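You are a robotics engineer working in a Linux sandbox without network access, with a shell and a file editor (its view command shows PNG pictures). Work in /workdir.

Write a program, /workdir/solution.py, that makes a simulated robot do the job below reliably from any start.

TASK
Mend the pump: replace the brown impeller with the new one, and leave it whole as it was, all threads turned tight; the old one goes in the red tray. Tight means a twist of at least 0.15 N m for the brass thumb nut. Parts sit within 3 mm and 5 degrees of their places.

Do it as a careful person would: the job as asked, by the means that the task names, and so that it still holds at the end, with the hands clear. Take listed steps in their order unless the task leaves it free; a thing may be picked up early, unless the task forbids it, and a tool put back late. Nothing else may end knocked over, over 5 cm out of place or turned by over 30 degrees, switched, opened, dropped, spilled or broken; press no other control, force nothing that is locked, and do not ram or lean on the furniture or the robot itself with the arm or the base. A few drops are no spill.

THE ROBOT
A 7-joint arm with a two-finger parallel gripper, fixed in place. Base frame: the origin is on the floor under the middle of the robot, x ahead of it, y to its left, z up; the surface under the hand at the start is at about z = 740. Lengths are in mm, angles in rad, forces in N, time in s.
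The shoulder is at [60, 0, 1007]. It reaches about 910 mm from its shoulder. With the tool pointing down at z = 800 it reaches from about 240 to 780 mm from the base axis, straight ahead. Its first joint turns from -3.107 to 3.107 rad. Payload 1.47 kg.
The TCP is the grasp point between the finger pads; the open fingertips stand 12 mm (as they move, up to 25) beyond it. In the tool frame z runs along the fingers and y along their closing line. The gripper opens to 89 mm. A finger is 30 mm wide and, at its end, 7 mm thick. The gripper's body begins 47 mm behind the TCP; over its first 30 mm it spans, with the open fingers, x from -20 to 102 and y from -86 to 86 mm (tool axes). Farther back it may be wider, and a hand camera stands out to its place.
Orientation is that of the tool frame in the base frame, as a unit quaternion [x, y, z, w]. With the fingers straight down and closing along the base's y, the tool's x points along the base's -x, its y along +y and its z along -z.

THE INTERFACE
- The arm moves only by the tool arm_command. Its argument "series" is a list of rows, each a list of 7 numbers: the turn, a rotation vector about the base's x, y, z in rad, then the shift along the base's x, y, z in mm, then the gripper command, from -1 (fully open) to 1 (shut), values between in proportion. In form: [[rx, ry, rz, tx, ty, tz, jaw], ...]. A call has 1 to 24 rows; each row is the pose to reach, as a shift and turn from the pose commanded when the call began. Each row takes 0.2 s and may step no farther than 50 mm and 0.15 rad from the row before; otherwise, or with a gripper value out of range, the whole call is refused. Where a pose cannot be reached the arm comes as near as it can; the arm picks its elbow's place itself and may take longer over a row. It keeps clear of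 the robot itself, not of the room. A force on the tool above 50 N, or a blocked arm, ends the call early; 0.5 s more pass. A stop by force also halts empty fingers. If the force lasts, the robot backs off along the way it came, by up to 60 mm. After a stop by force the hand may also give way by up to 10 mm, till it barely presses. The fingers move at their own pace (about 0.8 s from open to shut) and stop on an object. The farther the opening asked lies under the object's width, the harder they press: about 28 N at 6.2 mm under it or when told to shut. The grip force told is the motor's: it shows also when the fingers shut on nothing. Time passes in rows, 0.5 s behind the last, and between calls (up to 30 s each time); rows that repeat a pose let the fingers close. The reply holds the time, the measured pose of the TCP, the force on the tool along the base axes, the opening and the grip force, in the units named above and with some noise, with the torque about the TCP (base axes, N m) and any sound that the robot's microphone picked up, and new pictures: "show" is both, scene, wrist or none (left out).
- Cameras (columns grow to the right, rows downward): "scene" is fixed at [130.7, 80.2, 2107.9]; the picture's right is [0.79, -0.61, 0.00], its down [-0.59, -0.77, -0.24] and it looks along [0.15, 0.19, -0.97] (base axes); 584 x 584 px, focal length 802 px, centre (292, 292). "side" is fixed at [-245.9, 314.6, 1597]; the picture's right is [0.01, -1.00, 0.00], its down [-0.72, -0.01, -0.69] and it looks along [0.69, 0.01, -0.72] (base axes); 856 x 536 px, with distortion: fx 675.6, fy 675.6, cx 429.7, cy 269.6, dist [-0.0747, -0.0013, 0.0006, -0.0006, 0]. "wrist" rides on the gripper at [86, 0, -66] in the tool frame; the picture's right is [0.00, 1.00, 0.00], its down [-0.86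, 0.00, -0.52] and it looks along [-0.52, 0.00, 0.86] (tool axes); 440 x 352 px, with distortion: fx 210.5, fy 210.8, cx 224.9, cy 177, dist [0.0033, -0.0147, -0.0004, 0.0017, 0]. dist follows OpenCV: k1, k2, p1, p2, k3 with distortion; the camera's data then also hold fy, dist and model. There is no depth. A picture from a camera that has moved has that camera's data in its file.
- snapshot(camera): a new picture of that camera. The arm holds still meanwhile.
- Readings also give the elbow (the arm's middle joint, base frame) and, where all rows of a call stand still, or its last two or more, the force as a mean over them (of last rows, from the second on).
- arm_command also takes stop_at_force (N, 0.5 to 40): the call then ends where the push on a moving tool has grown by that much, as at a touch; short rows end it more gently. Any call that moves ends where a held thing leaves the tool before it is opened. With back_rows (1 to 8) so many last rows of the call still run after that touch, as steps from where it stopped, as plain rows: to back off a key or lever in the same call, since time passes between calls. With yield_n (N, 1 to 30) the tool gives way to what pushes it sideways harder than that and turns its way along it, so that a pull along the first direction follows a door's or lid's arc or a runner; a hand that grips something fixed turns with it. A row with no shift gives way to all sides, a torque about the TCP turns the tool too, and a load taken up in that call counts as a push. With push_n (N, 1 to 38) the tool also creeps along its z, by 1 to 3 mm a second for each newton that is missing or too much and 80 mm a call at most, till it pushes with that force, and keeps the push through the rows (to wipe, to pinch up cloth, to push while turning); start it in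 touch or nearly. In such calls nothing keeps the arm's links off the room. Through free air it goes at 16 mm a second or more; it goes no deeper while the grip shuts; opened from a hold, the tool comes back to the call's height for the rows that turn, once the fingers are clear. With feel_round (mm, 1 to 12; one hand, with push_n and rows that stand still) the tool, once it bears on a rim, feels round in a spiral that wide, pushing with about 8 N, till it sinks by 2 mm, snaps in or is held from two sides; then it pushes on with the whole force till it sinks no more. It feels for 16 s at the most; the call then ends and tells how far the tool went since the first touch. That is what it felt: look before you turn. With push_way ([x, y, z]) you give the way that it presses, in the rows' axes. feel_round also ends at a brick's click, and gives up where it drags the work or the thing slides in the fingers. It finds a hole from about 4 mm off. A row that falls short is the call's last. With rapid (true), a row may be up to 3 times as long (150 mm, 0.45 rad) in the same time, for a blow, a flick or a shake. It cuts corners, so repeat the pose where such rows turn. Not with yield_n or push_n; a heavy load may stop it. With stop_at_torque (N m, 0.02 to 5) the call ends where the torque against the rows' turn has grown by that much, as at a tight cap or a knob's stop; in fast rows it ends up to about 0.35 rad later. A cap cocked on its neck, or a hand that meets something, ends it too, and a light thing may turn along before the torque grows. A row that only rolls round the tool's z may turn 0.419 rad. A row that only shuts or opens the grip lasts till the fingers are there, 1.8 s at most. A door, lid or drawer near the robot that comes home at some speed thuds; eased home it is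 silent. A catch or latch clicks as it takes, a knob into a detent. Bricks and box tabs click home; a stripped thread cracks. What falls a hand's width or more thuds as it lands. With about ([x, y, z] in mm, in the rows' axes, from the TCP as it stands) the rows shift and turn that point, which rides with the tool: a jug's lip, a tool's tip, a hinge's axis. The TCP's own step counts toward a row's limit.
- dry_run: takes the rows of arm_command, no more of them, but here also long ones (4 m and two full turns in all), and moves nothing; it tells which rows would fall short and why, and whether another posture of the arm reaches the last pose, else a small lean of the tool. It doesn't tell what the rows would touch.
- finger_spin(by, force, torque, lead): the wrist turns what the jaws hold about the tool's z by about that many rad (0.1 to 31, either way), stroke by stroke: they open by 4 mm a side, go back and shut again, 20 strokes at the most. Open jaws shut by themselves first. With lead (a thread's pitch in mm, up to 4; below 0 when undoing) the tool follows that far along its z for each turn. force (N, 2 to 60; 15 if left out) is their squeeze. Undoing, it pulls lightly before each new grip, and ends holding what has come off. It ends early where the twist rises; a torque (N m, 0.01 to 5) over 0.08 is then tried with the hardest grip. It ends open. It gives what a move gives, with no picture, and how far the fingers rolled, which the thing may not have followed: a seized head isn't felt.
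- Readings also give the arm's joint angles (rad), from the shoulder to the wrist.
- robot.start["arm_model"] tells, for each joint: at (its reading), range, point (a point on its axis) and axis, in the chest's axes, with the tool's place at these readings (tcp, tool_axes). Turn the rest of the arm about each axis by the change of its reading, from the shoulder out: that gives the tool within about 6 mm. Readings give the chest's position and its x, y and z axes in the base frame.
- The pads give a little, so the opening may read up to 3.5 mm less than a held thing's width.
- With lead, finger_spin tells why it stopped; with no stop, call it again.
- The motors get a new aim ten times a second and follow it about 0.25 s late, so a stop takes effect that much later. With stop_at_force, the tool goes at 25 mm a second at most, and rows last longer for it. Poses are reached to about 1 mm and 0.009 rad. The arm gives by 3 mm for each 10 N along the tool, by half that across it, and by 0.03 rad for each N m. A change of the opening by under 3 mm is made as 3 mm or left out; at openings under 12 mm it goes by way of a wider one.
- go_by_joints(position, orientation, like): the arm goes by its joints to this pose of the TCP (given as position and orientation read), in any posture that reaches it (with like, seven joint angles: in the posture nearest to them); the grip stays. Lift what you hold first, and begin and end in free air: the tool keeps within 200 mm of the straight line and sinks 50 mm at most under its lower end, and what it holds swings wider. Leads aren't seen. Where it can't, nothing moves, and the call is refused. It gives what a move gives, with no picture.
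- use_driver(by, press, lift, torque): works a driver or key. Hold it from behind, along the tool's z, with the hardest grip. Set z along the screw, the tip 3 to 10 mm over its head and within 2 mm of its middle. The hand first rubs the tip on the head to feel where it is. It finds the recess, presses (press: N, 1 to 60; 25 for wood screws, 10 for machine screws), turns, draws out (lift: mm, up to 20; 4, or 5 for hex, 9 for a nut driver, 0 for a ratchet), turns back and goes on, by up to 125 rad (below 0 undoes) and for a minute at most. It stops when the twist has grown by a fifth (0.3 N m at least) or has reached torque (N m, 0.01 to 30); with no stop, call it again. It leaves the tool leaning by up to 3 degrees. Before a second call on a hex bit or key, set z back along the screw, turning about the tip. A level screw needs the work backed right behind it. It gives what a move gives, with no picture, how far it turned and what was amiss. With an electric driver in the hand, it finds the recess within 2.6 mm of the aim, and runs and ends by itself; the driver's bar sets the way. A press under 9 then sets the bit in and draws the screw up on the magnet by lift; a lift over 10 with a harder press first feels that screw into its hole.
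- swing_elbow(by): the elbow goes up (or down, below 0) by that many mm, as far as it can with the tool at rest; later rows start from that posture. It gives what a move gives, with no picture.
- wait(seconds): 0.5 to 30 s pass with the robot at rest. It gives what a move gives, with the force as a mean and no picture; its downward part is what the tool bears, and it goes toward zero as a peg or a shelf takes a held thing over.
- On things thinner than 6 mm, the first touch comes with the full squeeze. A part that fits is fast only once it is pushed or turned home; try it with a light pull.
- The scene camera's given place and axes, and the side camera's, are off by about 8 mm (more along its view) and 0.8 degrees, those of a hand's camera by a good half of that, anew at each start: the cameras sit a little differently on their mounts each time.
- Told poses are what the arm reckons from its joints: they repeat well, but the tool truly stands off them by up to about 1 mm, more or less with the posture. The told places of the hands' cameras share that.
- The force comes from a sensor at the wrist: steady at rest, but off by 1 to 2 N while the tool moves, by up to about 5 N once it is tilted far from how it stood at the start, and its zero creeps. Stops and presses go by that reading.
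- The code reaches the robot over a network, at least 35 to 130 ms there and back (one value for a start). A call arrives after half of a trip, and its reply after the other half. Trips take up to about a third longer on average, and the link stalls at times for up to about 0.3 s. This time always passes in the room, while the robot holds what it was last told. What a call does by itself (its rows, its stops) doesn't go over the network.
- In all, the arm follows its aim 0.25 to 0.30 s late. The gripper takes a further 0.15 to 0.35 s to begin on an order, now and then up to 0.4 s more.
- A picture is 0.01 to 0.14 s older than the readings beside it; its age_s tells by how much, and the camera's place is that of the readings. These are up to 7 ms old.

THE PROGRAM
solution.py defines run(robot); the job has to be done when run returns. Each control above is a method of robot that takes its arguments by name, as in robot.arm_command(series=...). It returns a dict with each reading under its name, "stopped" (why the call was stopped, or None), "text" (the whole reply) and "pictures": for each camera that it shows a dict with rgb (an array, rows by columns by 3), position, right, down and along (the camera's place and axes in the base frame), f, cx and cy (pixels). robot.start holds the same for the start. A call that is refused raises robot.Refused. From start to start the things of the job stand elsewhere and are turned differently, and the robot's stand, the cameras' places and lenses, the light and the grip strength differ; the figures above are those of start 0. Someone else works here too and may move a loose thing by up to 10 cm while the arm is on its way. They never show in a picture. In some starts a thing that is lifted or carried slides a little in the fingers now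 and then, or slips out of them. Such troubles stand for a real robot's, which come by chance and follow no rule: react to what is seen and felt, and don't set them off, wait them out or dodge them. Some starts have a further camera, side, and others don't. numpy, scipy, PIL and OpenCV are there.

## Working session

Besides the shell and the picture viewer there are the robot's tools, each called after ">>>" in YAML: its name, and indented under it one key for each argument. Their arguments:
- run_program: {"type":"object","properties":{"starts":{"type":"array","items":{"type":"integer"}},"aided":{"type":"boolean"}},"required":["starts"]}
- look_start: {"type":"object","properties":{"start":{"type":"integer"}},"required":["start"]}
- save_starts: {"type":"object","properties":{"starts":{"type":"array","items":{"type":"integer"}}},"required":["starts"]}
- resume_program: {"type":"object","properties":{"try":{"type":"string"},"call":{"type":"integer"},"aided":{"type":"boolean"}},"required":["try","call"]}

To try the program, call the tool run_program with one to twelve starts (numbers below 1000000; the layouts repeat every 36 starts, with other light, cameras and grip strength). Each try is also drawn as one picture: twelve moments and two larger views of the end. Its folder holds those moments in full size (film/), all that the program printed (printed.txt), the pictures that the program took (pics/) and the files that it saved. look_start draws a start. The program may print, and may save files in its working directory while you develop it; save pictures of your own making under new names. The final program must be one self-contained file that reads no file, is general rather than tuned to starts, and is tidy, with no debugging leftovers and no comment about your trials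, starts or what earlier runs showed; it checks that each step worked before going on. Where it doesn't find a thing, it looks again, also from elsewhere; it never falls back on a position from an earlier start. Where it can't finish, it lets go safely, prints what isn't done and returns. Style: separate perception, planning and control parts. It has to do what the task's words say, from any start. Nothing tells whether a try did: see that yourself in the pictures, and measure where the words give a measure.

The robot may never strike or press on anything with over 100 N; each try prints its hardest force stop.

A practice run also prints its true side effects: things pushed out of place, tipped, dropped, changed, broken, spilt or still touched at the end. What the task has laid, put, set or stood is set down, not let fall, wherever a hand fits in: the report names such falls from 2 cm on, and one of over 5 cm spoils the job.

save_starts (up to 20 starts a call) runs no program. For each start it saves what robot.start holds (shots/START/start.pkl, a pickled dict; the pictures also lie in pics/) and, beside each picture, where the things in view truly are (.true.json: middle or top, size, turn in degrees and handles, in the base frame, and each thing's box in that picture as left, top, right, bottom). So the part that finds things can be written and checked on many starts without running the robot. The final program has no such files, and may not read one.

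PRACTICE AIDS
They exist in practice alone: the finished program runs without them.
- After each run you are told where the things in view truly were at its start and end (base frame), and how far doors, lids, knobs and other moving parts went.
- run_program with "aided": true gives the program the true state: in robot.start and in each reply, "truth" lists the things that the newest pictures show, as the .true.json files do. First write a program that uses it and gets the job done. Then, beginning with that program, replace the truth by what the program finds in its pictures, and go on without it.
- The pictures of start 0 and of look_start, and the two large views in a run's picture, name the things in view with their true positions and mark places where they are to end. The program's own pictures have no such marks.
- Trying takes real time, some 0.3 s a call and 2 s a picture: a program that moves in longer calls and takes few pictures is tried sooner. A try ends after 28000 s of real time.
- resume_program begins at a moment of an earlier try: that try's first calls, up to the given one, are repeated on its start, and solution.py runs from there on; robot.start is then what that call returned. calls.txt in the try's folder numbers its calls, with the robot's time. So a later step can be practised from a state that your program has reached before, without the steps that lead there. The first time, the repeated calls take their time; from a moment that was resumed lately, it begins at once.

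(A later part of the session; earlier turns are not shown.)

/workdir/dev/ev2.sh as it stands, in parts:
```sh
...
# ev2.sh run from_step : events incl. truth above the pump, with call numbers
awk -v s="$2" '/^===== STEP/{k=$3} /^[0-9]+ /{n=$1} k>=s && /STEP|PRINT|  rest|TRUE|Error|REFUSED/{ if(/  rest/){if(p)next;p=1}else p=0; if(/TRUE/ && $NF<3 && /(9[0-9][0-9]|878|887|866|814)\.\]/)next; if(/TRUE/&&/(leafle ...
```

>>> run_program:
  starts: [220,221,222,223,224,225,226,227,228,229]
  aided: false

```text
start 220: the program ran to its end; ended at 1299 s after 306 calls; force stops 0; side effects: none; picture: runs/053_start220/film.png
truly, at the start (base frame, mm): grey pump cover middle [357.0, 569.0, 878.0], turned -45.0 degrees; new impeller middle [400.0, 378.0, 761.0], turned 16.0 degrees; brass thumb nut middle [317.0, 609.0, 878.0], turned -45.0 degrees; brass thumb nut middle [397.0, 530.0, 878.0], turned -45.0 degrees; black strainer middle [357.0, 569.0, 887.0], turned -45.0 degrees; pump scrap top [513.0, 475.0, 750.0], turned 57.0 degrees
truly, at the end (base frame, mm): grey pump cover middle [356.0, 572.0, 878.0], turned -45.0 degrees; new impeller middle [356.0, 572.0, 866.0], turned 14.0 degrees; brass thumb nut middle [317.0, 611.0, 878.0], turned 118.0 degrees; brass thumb nut middle [396.0, 532.0, 878.0], turned 117.0 degrees; black strainer middle [356.0, 572.0, 887.0], turned -46.0 degrees; brown impeller middle [511.0, 476.0, 765.0], turned -44.0 degrees; pump scrap top [513.0, 476.0, 750.0], turned 57.0 degrees; red tray middle [513.0, 476.0, 755.0], turned 57.0 degrees; blue cooler pump middle [363.0, 578.0, 814.0], turned -45.0 degrees; grey tray middle [386.0, 542.0, 747.0], turned -45.0 degrees; pump leaflet middle [574.0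, 755.0, 873.0], turned -49.0 degrees

start 221: the program ran to its end; ended at 1694 s after 476 calls; force stops 0; side effects: none; picture: runs/053_start221/film.png
truly, at the start (base frame, mm): grey pump cover middle [322.0, 463.0, 878.0], turned -45.0 degrees; new impeller middle [390.0, 263.0, 761.0], turned 144.0 degrees; brass thumb nut middle [282.0, 503.0, 878.0], turned -45.0 degrees; brass thumb nut middle [361.0, 424.0, 878.0], turned -45.0 degrees; black strainer middle [322.0, 463.0, 887.0], turned -45.0 degrees; pump scrap top [491.0, 378.0, 750.0], turned -45.0 degrees; blue cooler pump middle [328.0, 470.0, 814.0], turned -45.0 degrees; grey tray middle [350.0, 435.0, 747.0], turned -45.0 degrees
truly, at the end (base frame, mm): grey pump cover middle [325.0, 461.0, 878.0], turned -45.0 degrees; new impeller middle [325.0, 462.0, 866.0], turned 135.0 degrees; brass thumb nut middle [285.0, 501.0, 878.0], turned 104.0 degrees; brass thumb nut middle [365.0, 422.0, 878.0], turned -107.0 degrees; black strainer middle [325.0, 461.0, 887.0], turned -45.0 degrees; brown impeller middle [493.0, 376.0, 765.0], turned -45.0 degrees; pump scrap top [492.0, 379.0, 750.0], turned -45.0 degrees; red tray middle [492.0, 379.0, 755.0], turned -45.0 degrees; blue cooler pump middle [331.0, 468.0, 814.0], turned -45.0 degrees; grey tray middle [351.0, 435.0, 747.0], turned -45.0 degrees; pump leaflet middle [596.0, 641.0, 873.0], turned -43.0 degrees
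While trying to take off the first nut: the part slipped out of the fingers.
While trying to take off the first nut: the part slipped out of the fingers.
While trying to take off the second nut: the part slipped out of the fingers.
While trying to put on the cover: the cover is not where it was.

start 222: the program ran to its end; ended at 1376 s after 334 calls; force stops 0; side effects: none; picture: runs/053_start222/film.png
truly, at the start (base frame, mm): grey pump cover middle [322.0, 605.0, 878.0], turned -45.0 degrees; new impeller middle [372.0, 421.0, 761.0], turned 148.0 degrees; brass thumb nut middle [282.0, 644.0, 878.0], turned -45.0 degrees; brass thumb nut middle [361.0, 565.0, 878.0], turned -45.0 degrees; black strainer middle [322.0, 605.0, 887.0], turned -45.0 degrees; pump scrap top [491.0, 520.0, 750.0], turned -45.0 degrees; blue cooler pump middle [328.0, 611.0, 814.0], turned -45.0 degrees; grey tray middle [350.0, 576.0, 747.0], turned -45.0 degrees; red tray middle [491.0, 520.0, 755.0], turned -45.0 degrees
truly, at the end (base frame, mm): grey pump cover middle [322.0, 607.0, 878.0], turned -47.0 degrees; new impeller middle [323.0, 607.0, 866.0], turned 134.0 degrees; brass thumb nut middle [284.0, 648.0, 878.0], turned 117.0 degrees; brass thumb nut middle [361.0, 566.0, 878.0], turned 116.0 degrees; black strainer middle [322.0, 607.0, 887.0], turned -47.0 degrees; brown impeller middle [491.0, 518.0, 765.0], turned -44.0 degrees; pump scrap top [491.0, 521.0, 750.0], turned -45.0 degrees; red tray middle [491.0, 521.0, 755.0], turned -45.0 degrees; blue cooler pump middle [329.0, 613.0, 814.0], turned -47.0 degrees; grey tray middle [350.0, 577.0, 747.0], turned -45.0 degrees; pump leaflet middle [589.0, 777.0, 873.0], turned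 -46.0 degrees
While trying to screw on the first nut: the thumb nut is not where it was.

start 223: the program ran to its end; ended at 1393 s after 356 calls; force stops 0; side effects: none; picture: runs/053_start223/film.png
truly, at the start (base frame, mm): grey pump cover middle [286.0, 640.0, 878.0], turned -45.0 degrees; new impeller middle [385.0, 450.0, 761.0], turned -89.0 degrees; brass thumb nut middle [247.0, 680.0, 878.0], turned -45.0 degrees; brass thumb nut middle [326.0, 600.0, 878.0], turned -45.0 degrees; black strainer middle [286.0, 640.0, 887.0], turned -45.0 degrees; pump scrap top [456.0, 555.0, 750.0], turned -45.0 degrees; blue cooler pump middle [293.0, 646.0, 814.0], turned -45.0 degrees; grey tray middle [315.0, 612.0, 747.0], turned -45.0 degrees; red tray middle [456.0, 555.0, 755.0], turned -45.0 degrees
truly, at the end (base frame, mm): grey pump cover middle [290.0, 637.0, 878.0], turned -46.0 degrees; new impeller middle [290.0, 637.0, 866.0], turned -106.0 degrees; brass thumb nut middle [250.0, 677.0, 878.0], turned 119.0 degrees; brass thumb nut middle [329.0, 597.0, 878.0], turned 119.0 degrees; black strainer middle [290.0, 637.0, 887.0], turned -45.0 degrees; brown impeller middle [457.0, 553.0, 765.0], turned -45.0 degrees; pump scrap top [457.0, 556.0, 750.0], turned -45.0 degrees; red tray middle [457.0, 556.0, 755.0], turned -45.0 degrees; blue cooler pump middle [296.0, 643.0, 814.0], turned -45.0 degrees; grey tray middle [315.0, 612.0, 747.0], turned -45.0 degrees; pump leaflet middle [534.0, 815.0, 873.0], turned -41.0 degrees
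While trying to put on the cover: the cover is not where it was.

start 224: the program ran to its end; ended at 1295 s after 303 calls; force stops 0; side effects: none; picture: runs/053_start224/film.png
truly, at the start (base frame, mm): grey pump cover middle [392.0, 463.0, 878.0], turned -45.0 degrees; new impeller middle [484.0, 240.0, 761.0], turned 37.0 degrees; brass thumb nut middle [353.0, 503.0, 878.0], turned -45.0 degrees; brass thumb nut middle [432.0, 424.0, 878.0], turned -45.0 degrees; black strainer middle [392.0, 463.0, 887.0], turned -45.0 degrees; pump scrap top [562.0, 378.0, 750.0], turned -45.0 degrees; blue cooler pump middle [399.0, 470.0, 814.0], turned -45.0 degrees
truly, at the end (base frame, mm): grey pump cover middle [392.0, 467.0, 878.0], turned -45.0 degrees; new impeller middle [392.0, 466.0, 866.0], turned 15.0 degrees; brass thumb nut middle [352.0, 506.0, 878.0], turned 117.0 degrees; brass thumb nut middle [431.0, 426.0, 878.0], turned 118.0 degrees; black strainer middle [392.0, 467.0, 887.0], turned -45.0 degrees; brown impeller middle [562.0, 377.0, 765.0], turned -45.0 degrees; pump scrap top [562.0, 379.0, 750.0], turned -45.0 degrees; red tray middle [562.0, 379.0, 755.0], turned -45.0 degrees; blue cooler pump middle [398.0, 472.0, 814.0], turned -45.0 degrees; grey tray middle [421.0, 436.0, 747.0], turned -45.0 degrees; pump leaflet middle [640.0, 635.0, 873.0], turned -50.0 degrees

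start 225: the program ran to its end; ended at 1283 s after 303 calls; force stops 0; side effects: none; picture: runs/053_start225/film.png
truly, at the start (base frame, mm): grey pump cover middle [286.0, 569.0, 878.0], turned -45.0 degrees; new impeller middle [331.0, 375.0, 761.0], turned -138.0 degrees; brass thumb nut middle [247.0, 609.0, 878.0], turned -45.0 degrees; brass thumb nut middle [326.0, 530.0, 878.0], turned -45.0 degrees; black strainer middle [286.0, 569.0, 887.0], turned -45.0 degrees; pump scrap top [424.0, 472.0, 750.0], turned -45.0 degrees
truly, at the end (base frame, mm): grey pump cover middle [289.0, 575.0, 878.0], turned -46.0 degrees; new impeller middle [289.0, 575.0, 866.0], turned -166.0 degrees; brass thumb nut middle [250.0, 615.0, 878.0], turned 117.0 degrees; brass thumb nut middle [328.0, 534.0, 878.0], turned 115.0 degrees; black strainer middle [289.0, 575.0, 887.0], turned -46.0 degrees; brown impeller middle [422.0, 473.0, 765.0], turned -45.0 degrees; pump scrap top [424.0, 473.0, 750.0], turned -45.0 degrees; red tray middle [424.0, 473.0, 755.0], turned -45.0 degrees; blue cooler pump middle [295.0, 581.0, 814.0], turned -46.0 degrees; grey tray middle [315.0, 542.0, 747.0], turned -45.0 degrees; pump leaflet middle [551.0, 766.0, 873.0], turned -46.0 degrees

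start 226: the program ran to its end; ended at 1330 s after 325 calls; force stops 0; side effects: none; picture: runs/053_start226/film.png
truly, at the start (base frame, mm): grey pump cover middle [357.0, 499.0, 878.0], turned -45.0 degrees; new impeller middle [438.0, 274.0, 761.0], turned 99.0 degrees; brass thumb nut middle [317.0, 538.0, 878.0], turned -45.0 degrees; brass thumb nut middle [397.0, 459.0, 878.0], turned -45.0 degrees; black strainer middle [357.0, 499.0, 887.0], turned -45.0 degrees; pump scrap top [527.0, 414.0, 750.0], turned -45.0 degrees; blue cooler pump middle [363.0, 505.0, 814.0], turned -45.0 degrees; grey tray middle [385.0, 470.0, 747.0], turned -45.0 degrees; red tray middle [527.0, 414.0, 755.0], turned -45.0 degrees
truly, at the end (base frame, mm): grey pump cover middle [358.0, 502.0, 878.0], turned -45.0 degrees; new impeller middle [357.0, 502.0, 866.0], turned 75.0 degrees; brass thumb nut middle [318.0, 541.0, 878.0], turned 117.0 degrees; brass thumb nut middle [397.0, 462.0, 878.0], turned -134.0 degrees; black strainer middle [358.0, 502.0, 887.0], turned -45.0 degrees; brown impeller middle [527.0, 413.0, 765.0], turned -45.0 degrees; pump scrap top [527.0, 414.0, 750.0], turned -45.0 degrees; red tray middle [527.0, 414.0, 755.0], turned -45.0 degrees; blue cooler pump middle [364.0, 508.0, 814.0], turned -45.0 degrees; grey tray middle [386.0, 471.0, 747.0], turned -45.0 degrees; pump leaflet middle [591.0, 661.0, 873.0], turned -41.0 degrees
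While trying to screw on the first nut: the thumb nut is not where it was.

start 227: the program ran to its end; ended at 1341 s after 320 calls; force stops 0; side effects: none; picture: runs/053_start227/film.png
truly, at the start (base frame, mm): grey pump cover middle [216.0, 569.0, 878.0], turned -45.0 degrees; new impeller middle [107.0, 660.0, 761.0], turned -169.0 degrees; brass thumb nut middle [176.0, 609.0, 878.0], turned -45.0 degrees; brass thumb nut middle [255.0, 530.0, 878.0], turned -45.0 degrees; black strainer middle [216.0, 569.0, 887.0], turned -45.0 degrees; pump scrap top [385.0, 484.0, 750.0], turned -45.0 degrees; blue cooler pump middle [222.0, 576.0, 814.0], turned -45.0 degrees; red tray middle [385.0, 484.0, 755.0], turned -45.0 degrees; grey tray middle [244.0, 541.0, 747.0], turned -45.0 degrees
truly, at the end (base frame, mm): grey pump cover middle [218.0, 569.0, 878.0], turned -45.0 degrees; new impeller middle [218.0, 569.0, 866.0], turned 135.0 degrees; brass thumb nut middle [179.0, 608.0, 878.0], turned 118.0 degrees; brass thumb nut middle [258.0, 529.0, 878.0], turned 119.0 degrees; black strainer middle [218.0, 569.0, 887.0], turned -45.0 degrees; brown impeller middle [387.0, 483.0, 765.0], turned -45.0 degrees; pump scrap top [386.0, 485.0, 750.0], turned -45.0 degrees; red tray middle [386.0, 485.0, 755.0], turned -45.0 degrees; blue cooler pump middle [225.0, 575.0, 814.0], turned -45.0 degrees; grey tray middle [244.0, 541.0, 747.0], turned -45.0 degrees; pump leaflet middle [475.0, 732.0, 873.0], turned -46.0 degrees
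While trying to press on the new impeller: the new impeller is not where it was.

start 228: the program ran to its end; ended at 1292 s after 297 calls; force stops 0; side effects: none; picture: runs/053_start228/film.png
truly, at the start (base frame, mm): grey pump cover middle [322.0, 605.0, 878.0], turned -45.0 degrees; new impeller middle [407.0, 370.0, 761.0], turned 108.0 degrees; brass thumb nut middle [282.0, 644.0, 878.0], turned -45.0 degrees; brass thumb nut middle [361.0, 565.0, 878.0], turned -45.0 degrees; black strainer middle [322.0, 605.0, 887.0], turned -45.0 degrees; pump scrap top [491.0, 520.0, 750.0], turned -45.0 degrees
truly, at the end (base frame, mm): grey pump cover middle [323.0, 605.0, 878.0], turned -45.0 degrees; new impeller middle [323.0, 605.0, 866.0], turned 139.0 degrees; brass thumb nut middle [284.0, 645.0, 878.0], turned 108.0 degrees; brass thumb nut middle [363.0, 566.0, 878.0], turned 117.0 degrees; black strainer middle [323.0, 605.0, 887.0], turned -45.0 degrees; brown impeller middle [492.0, 518.0, 765.0], turned -40.0 degrees; pump scrap top [492.0, 520.0, 750.0], turned -45.0 degrees; red tray middle [492.0, 520.0, 755.0], turned -45.0 degrees; blue cooler pump middle [330.0, 612.0, 814.0], turned -45.0 degrees; grey tray middle [350.0, 577.0, 747.0], turned -45.0 degrees; pump leaflet middle [555.0, 786.0, 873.0], turned -48.0 degrees

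start 229: the program ran to its end; ended at 1401 s after 328 calls; force stops 0; side effects: none; picture: runs/053_start229/film.png
truly, at the start (base frame, mm): grey pump cover middle [392.0, 534.0, 878.0], turned -45.0 degrees; new impeller middle [445.0, 384.0, 761.0], turned 118.0 degrees; brass thumb nut middle [353.0, 573.0, 878.0], turned -45.0 degrees; brass thumb nut middle [432.0, 494.0, 878.0], turned -45.0 degrees; black strainer middle [392.0, 534.0, 887.0], turned -45.0 degrees; pump scrap top [562.0, 449.0, 750.0], turned -45.0 degrees; blue cooler pump middle [399.0, 540.0, 814.0], turned -45.0 degrees
truly, at the end (base frame, mm): grey pump cover middle [395.0, 538.0, 878.0], turned -45.0 degrees; new impeller middle [395.0, 537.0, 866.0], turned 135.0 degrees; brass thumb nut middle [356.0, 577.0, 878.0], turned 118.0 degrees; brass thumb nut middle [434.0, 498.0, 878.0], turned -65.0 degrees; black strainer middle [395.0, 538.0, 887.0], turned -45.0 degrees; brown impeller middle [563.0, 447.0, 765.0], turned -45.0 degrees; pump scrap top [563.0, 450.0, 750.0], turned -45.0 degrees; red tray middle [563.0, 450.0, 755.0], turned -45.0 degrees; blue cooler pump middle [401.0, 544.0, 814.0], turned -45.0 degrees; grey tray middle [421.0, 507.0, 747.0], turned -45.0 degrees; pump leaflet middle [632.0, 735.0, 873.0], turned -51.0 degrees
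While trying to press on the new impeller: the new impeller is not where it was.
```

```bash
cd /workdir && cmp solution.py runs/053_start229/solution.py && echo "same file as in the last tries"; grep -L "Not done" runs/053_start*/printed.txt | wc -l; cat runs/053_start*/printed.txt | sed 's/While trying to [^:]*: //' | sort | uniq -c; grep -n -E "^import|^from|truth|pickle|np\.load|imread|[^._a-z]open\(" solution.py; grep -n "#" solution.py | grep -v "=====\|# ----" | head -20
```

```text
same file as in the last tries
10
      2 the cover is not where it was.
      2 the new impeller is not where it was.
      3 the part slipped out of the fingers.
      2 the thumb nut is not where it was.
7:import itertools
8:import re
10:import cv2
11:import numpy as np
12:from scipy.ndimage import maximum_filter1d
13:from scipy.spatial import cKDTree
14:from scipy.spatial.transform import Rotation
1034:    def open(self, gap):
18:# Geometry and the shapes of the things
263:# Perception
656:# Planning
954:# Control: the arm
1076:# Control: what is where
1453:# Control: the job
```

View /workdir/runs/053_start221/film.png

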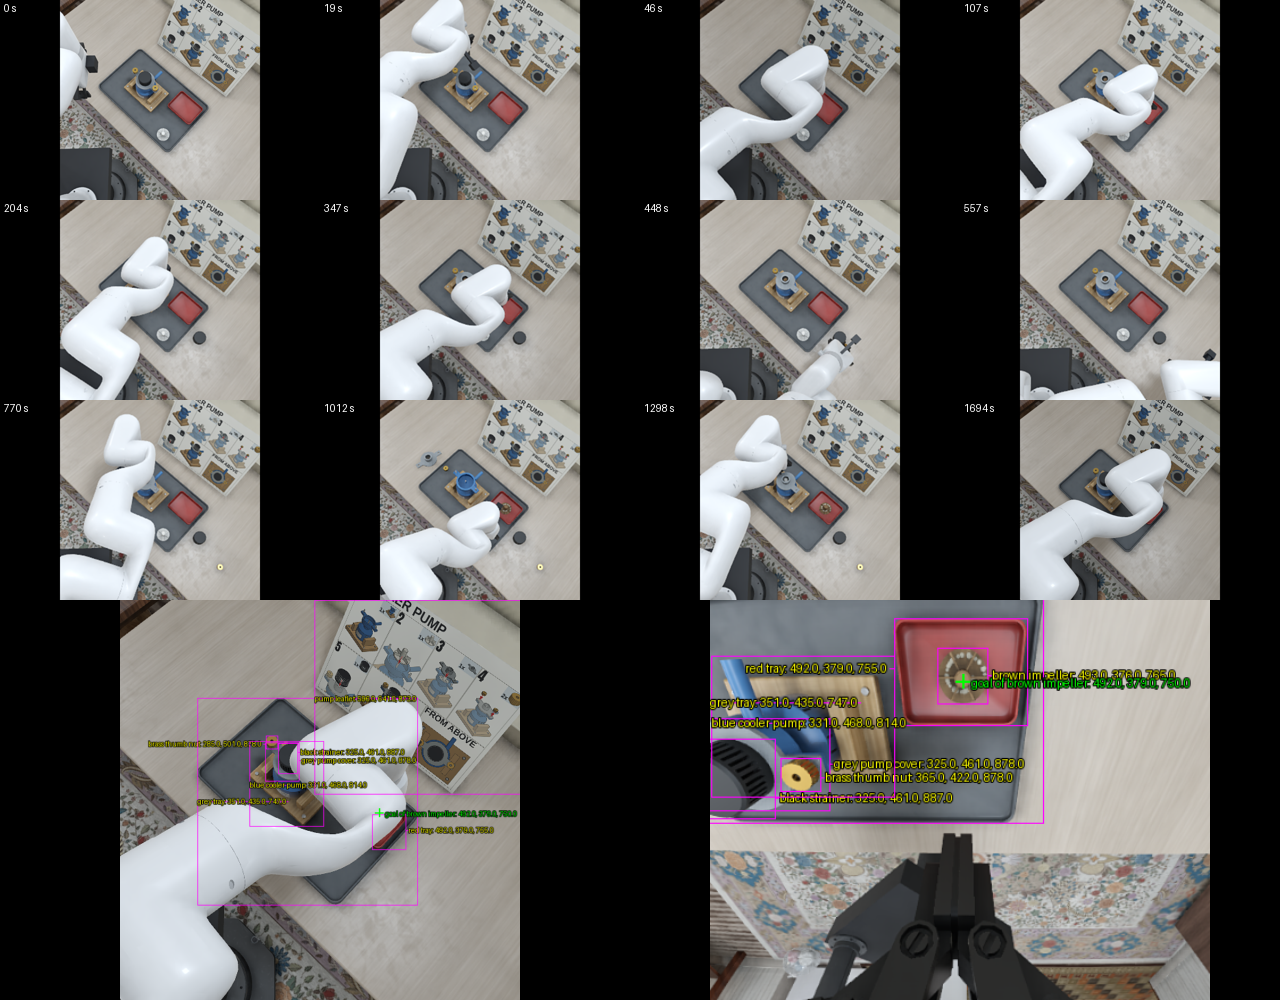

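```bash
cd /workdir && cmp solution.py dev/final_053.py && echo identical && python3 -m py_compile solution.py && echo compiles && wc -l solution.py && grep -nE "open\(|pickle|imread|imwrite|np\.load|np\.save|truth" solution.py; ls runs | tail -25
```

```text
identical
compiles
1878 solution.py
1034:    def open(self, gap):
1043:        self.open(least - 12)
1356:        self.arm.open(70)
1422:        arm.open(89)
1439:        arm.open(0)
1515:        arm.open(part.open_gap)
1534:            arm.open(part.open_gap)
1541:        arm.open(0)
1566:                arm.open(gap)
1579:        self.arm.open(gap)
1612:        arm.open(part.open_gap)
1726:        arm.open(bench.cover.open_gap)
1773:        self.arm.open(part.open_gap)
1798:        arm.open(0)
1831:        arm.open(nut.open_gap)
1848:            arm.open(min(89, max(arm.opening, arm.gap + 8)))
051_start163
051_start164
051_start165
051_start166
051_start167
052_start168
052_start169
052_start170
052_start171
052_start172
052_start173
052_start174
052_start175
052_start176
052_start177
053_start220
053_start221
053_start222
053_start223
053_start224
053_start225
053_start226
053_start227
053_start228
053_start229
```

```bash
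cd /workdir && for d in runs/053_start22*; do echo "== $d"; tail -n 6 $d/printed.txt; done
```

```text
== runs/053_start220
== runs/053_start221
While trying to take off the first nut: the part slipped out of the fingers.
While trying to take off the first nut: the part slipped out of the fingers.
While trying to take off the second nut: the part slipped out of the fingers.
While trying to put on the cover: the cover is not where it was.
== runs/053_start222
While trying to screw on the first nut: the thumb nut is not where it was.
== runs/053_start223
While trying to put on the cover: the cover is not where it was.
== runs/053_start224
== runs/053_start225
== runs/053_start226
While trying to screw on the first nut: the thumb nut is not where it was.
== runs/053_start227
While trying to press on the new impeller: the new impeller is not where it was.
== runs/053_start228
== runs/053_start229
While trying to press on the new impeller: the new impeller is not where it was.
```

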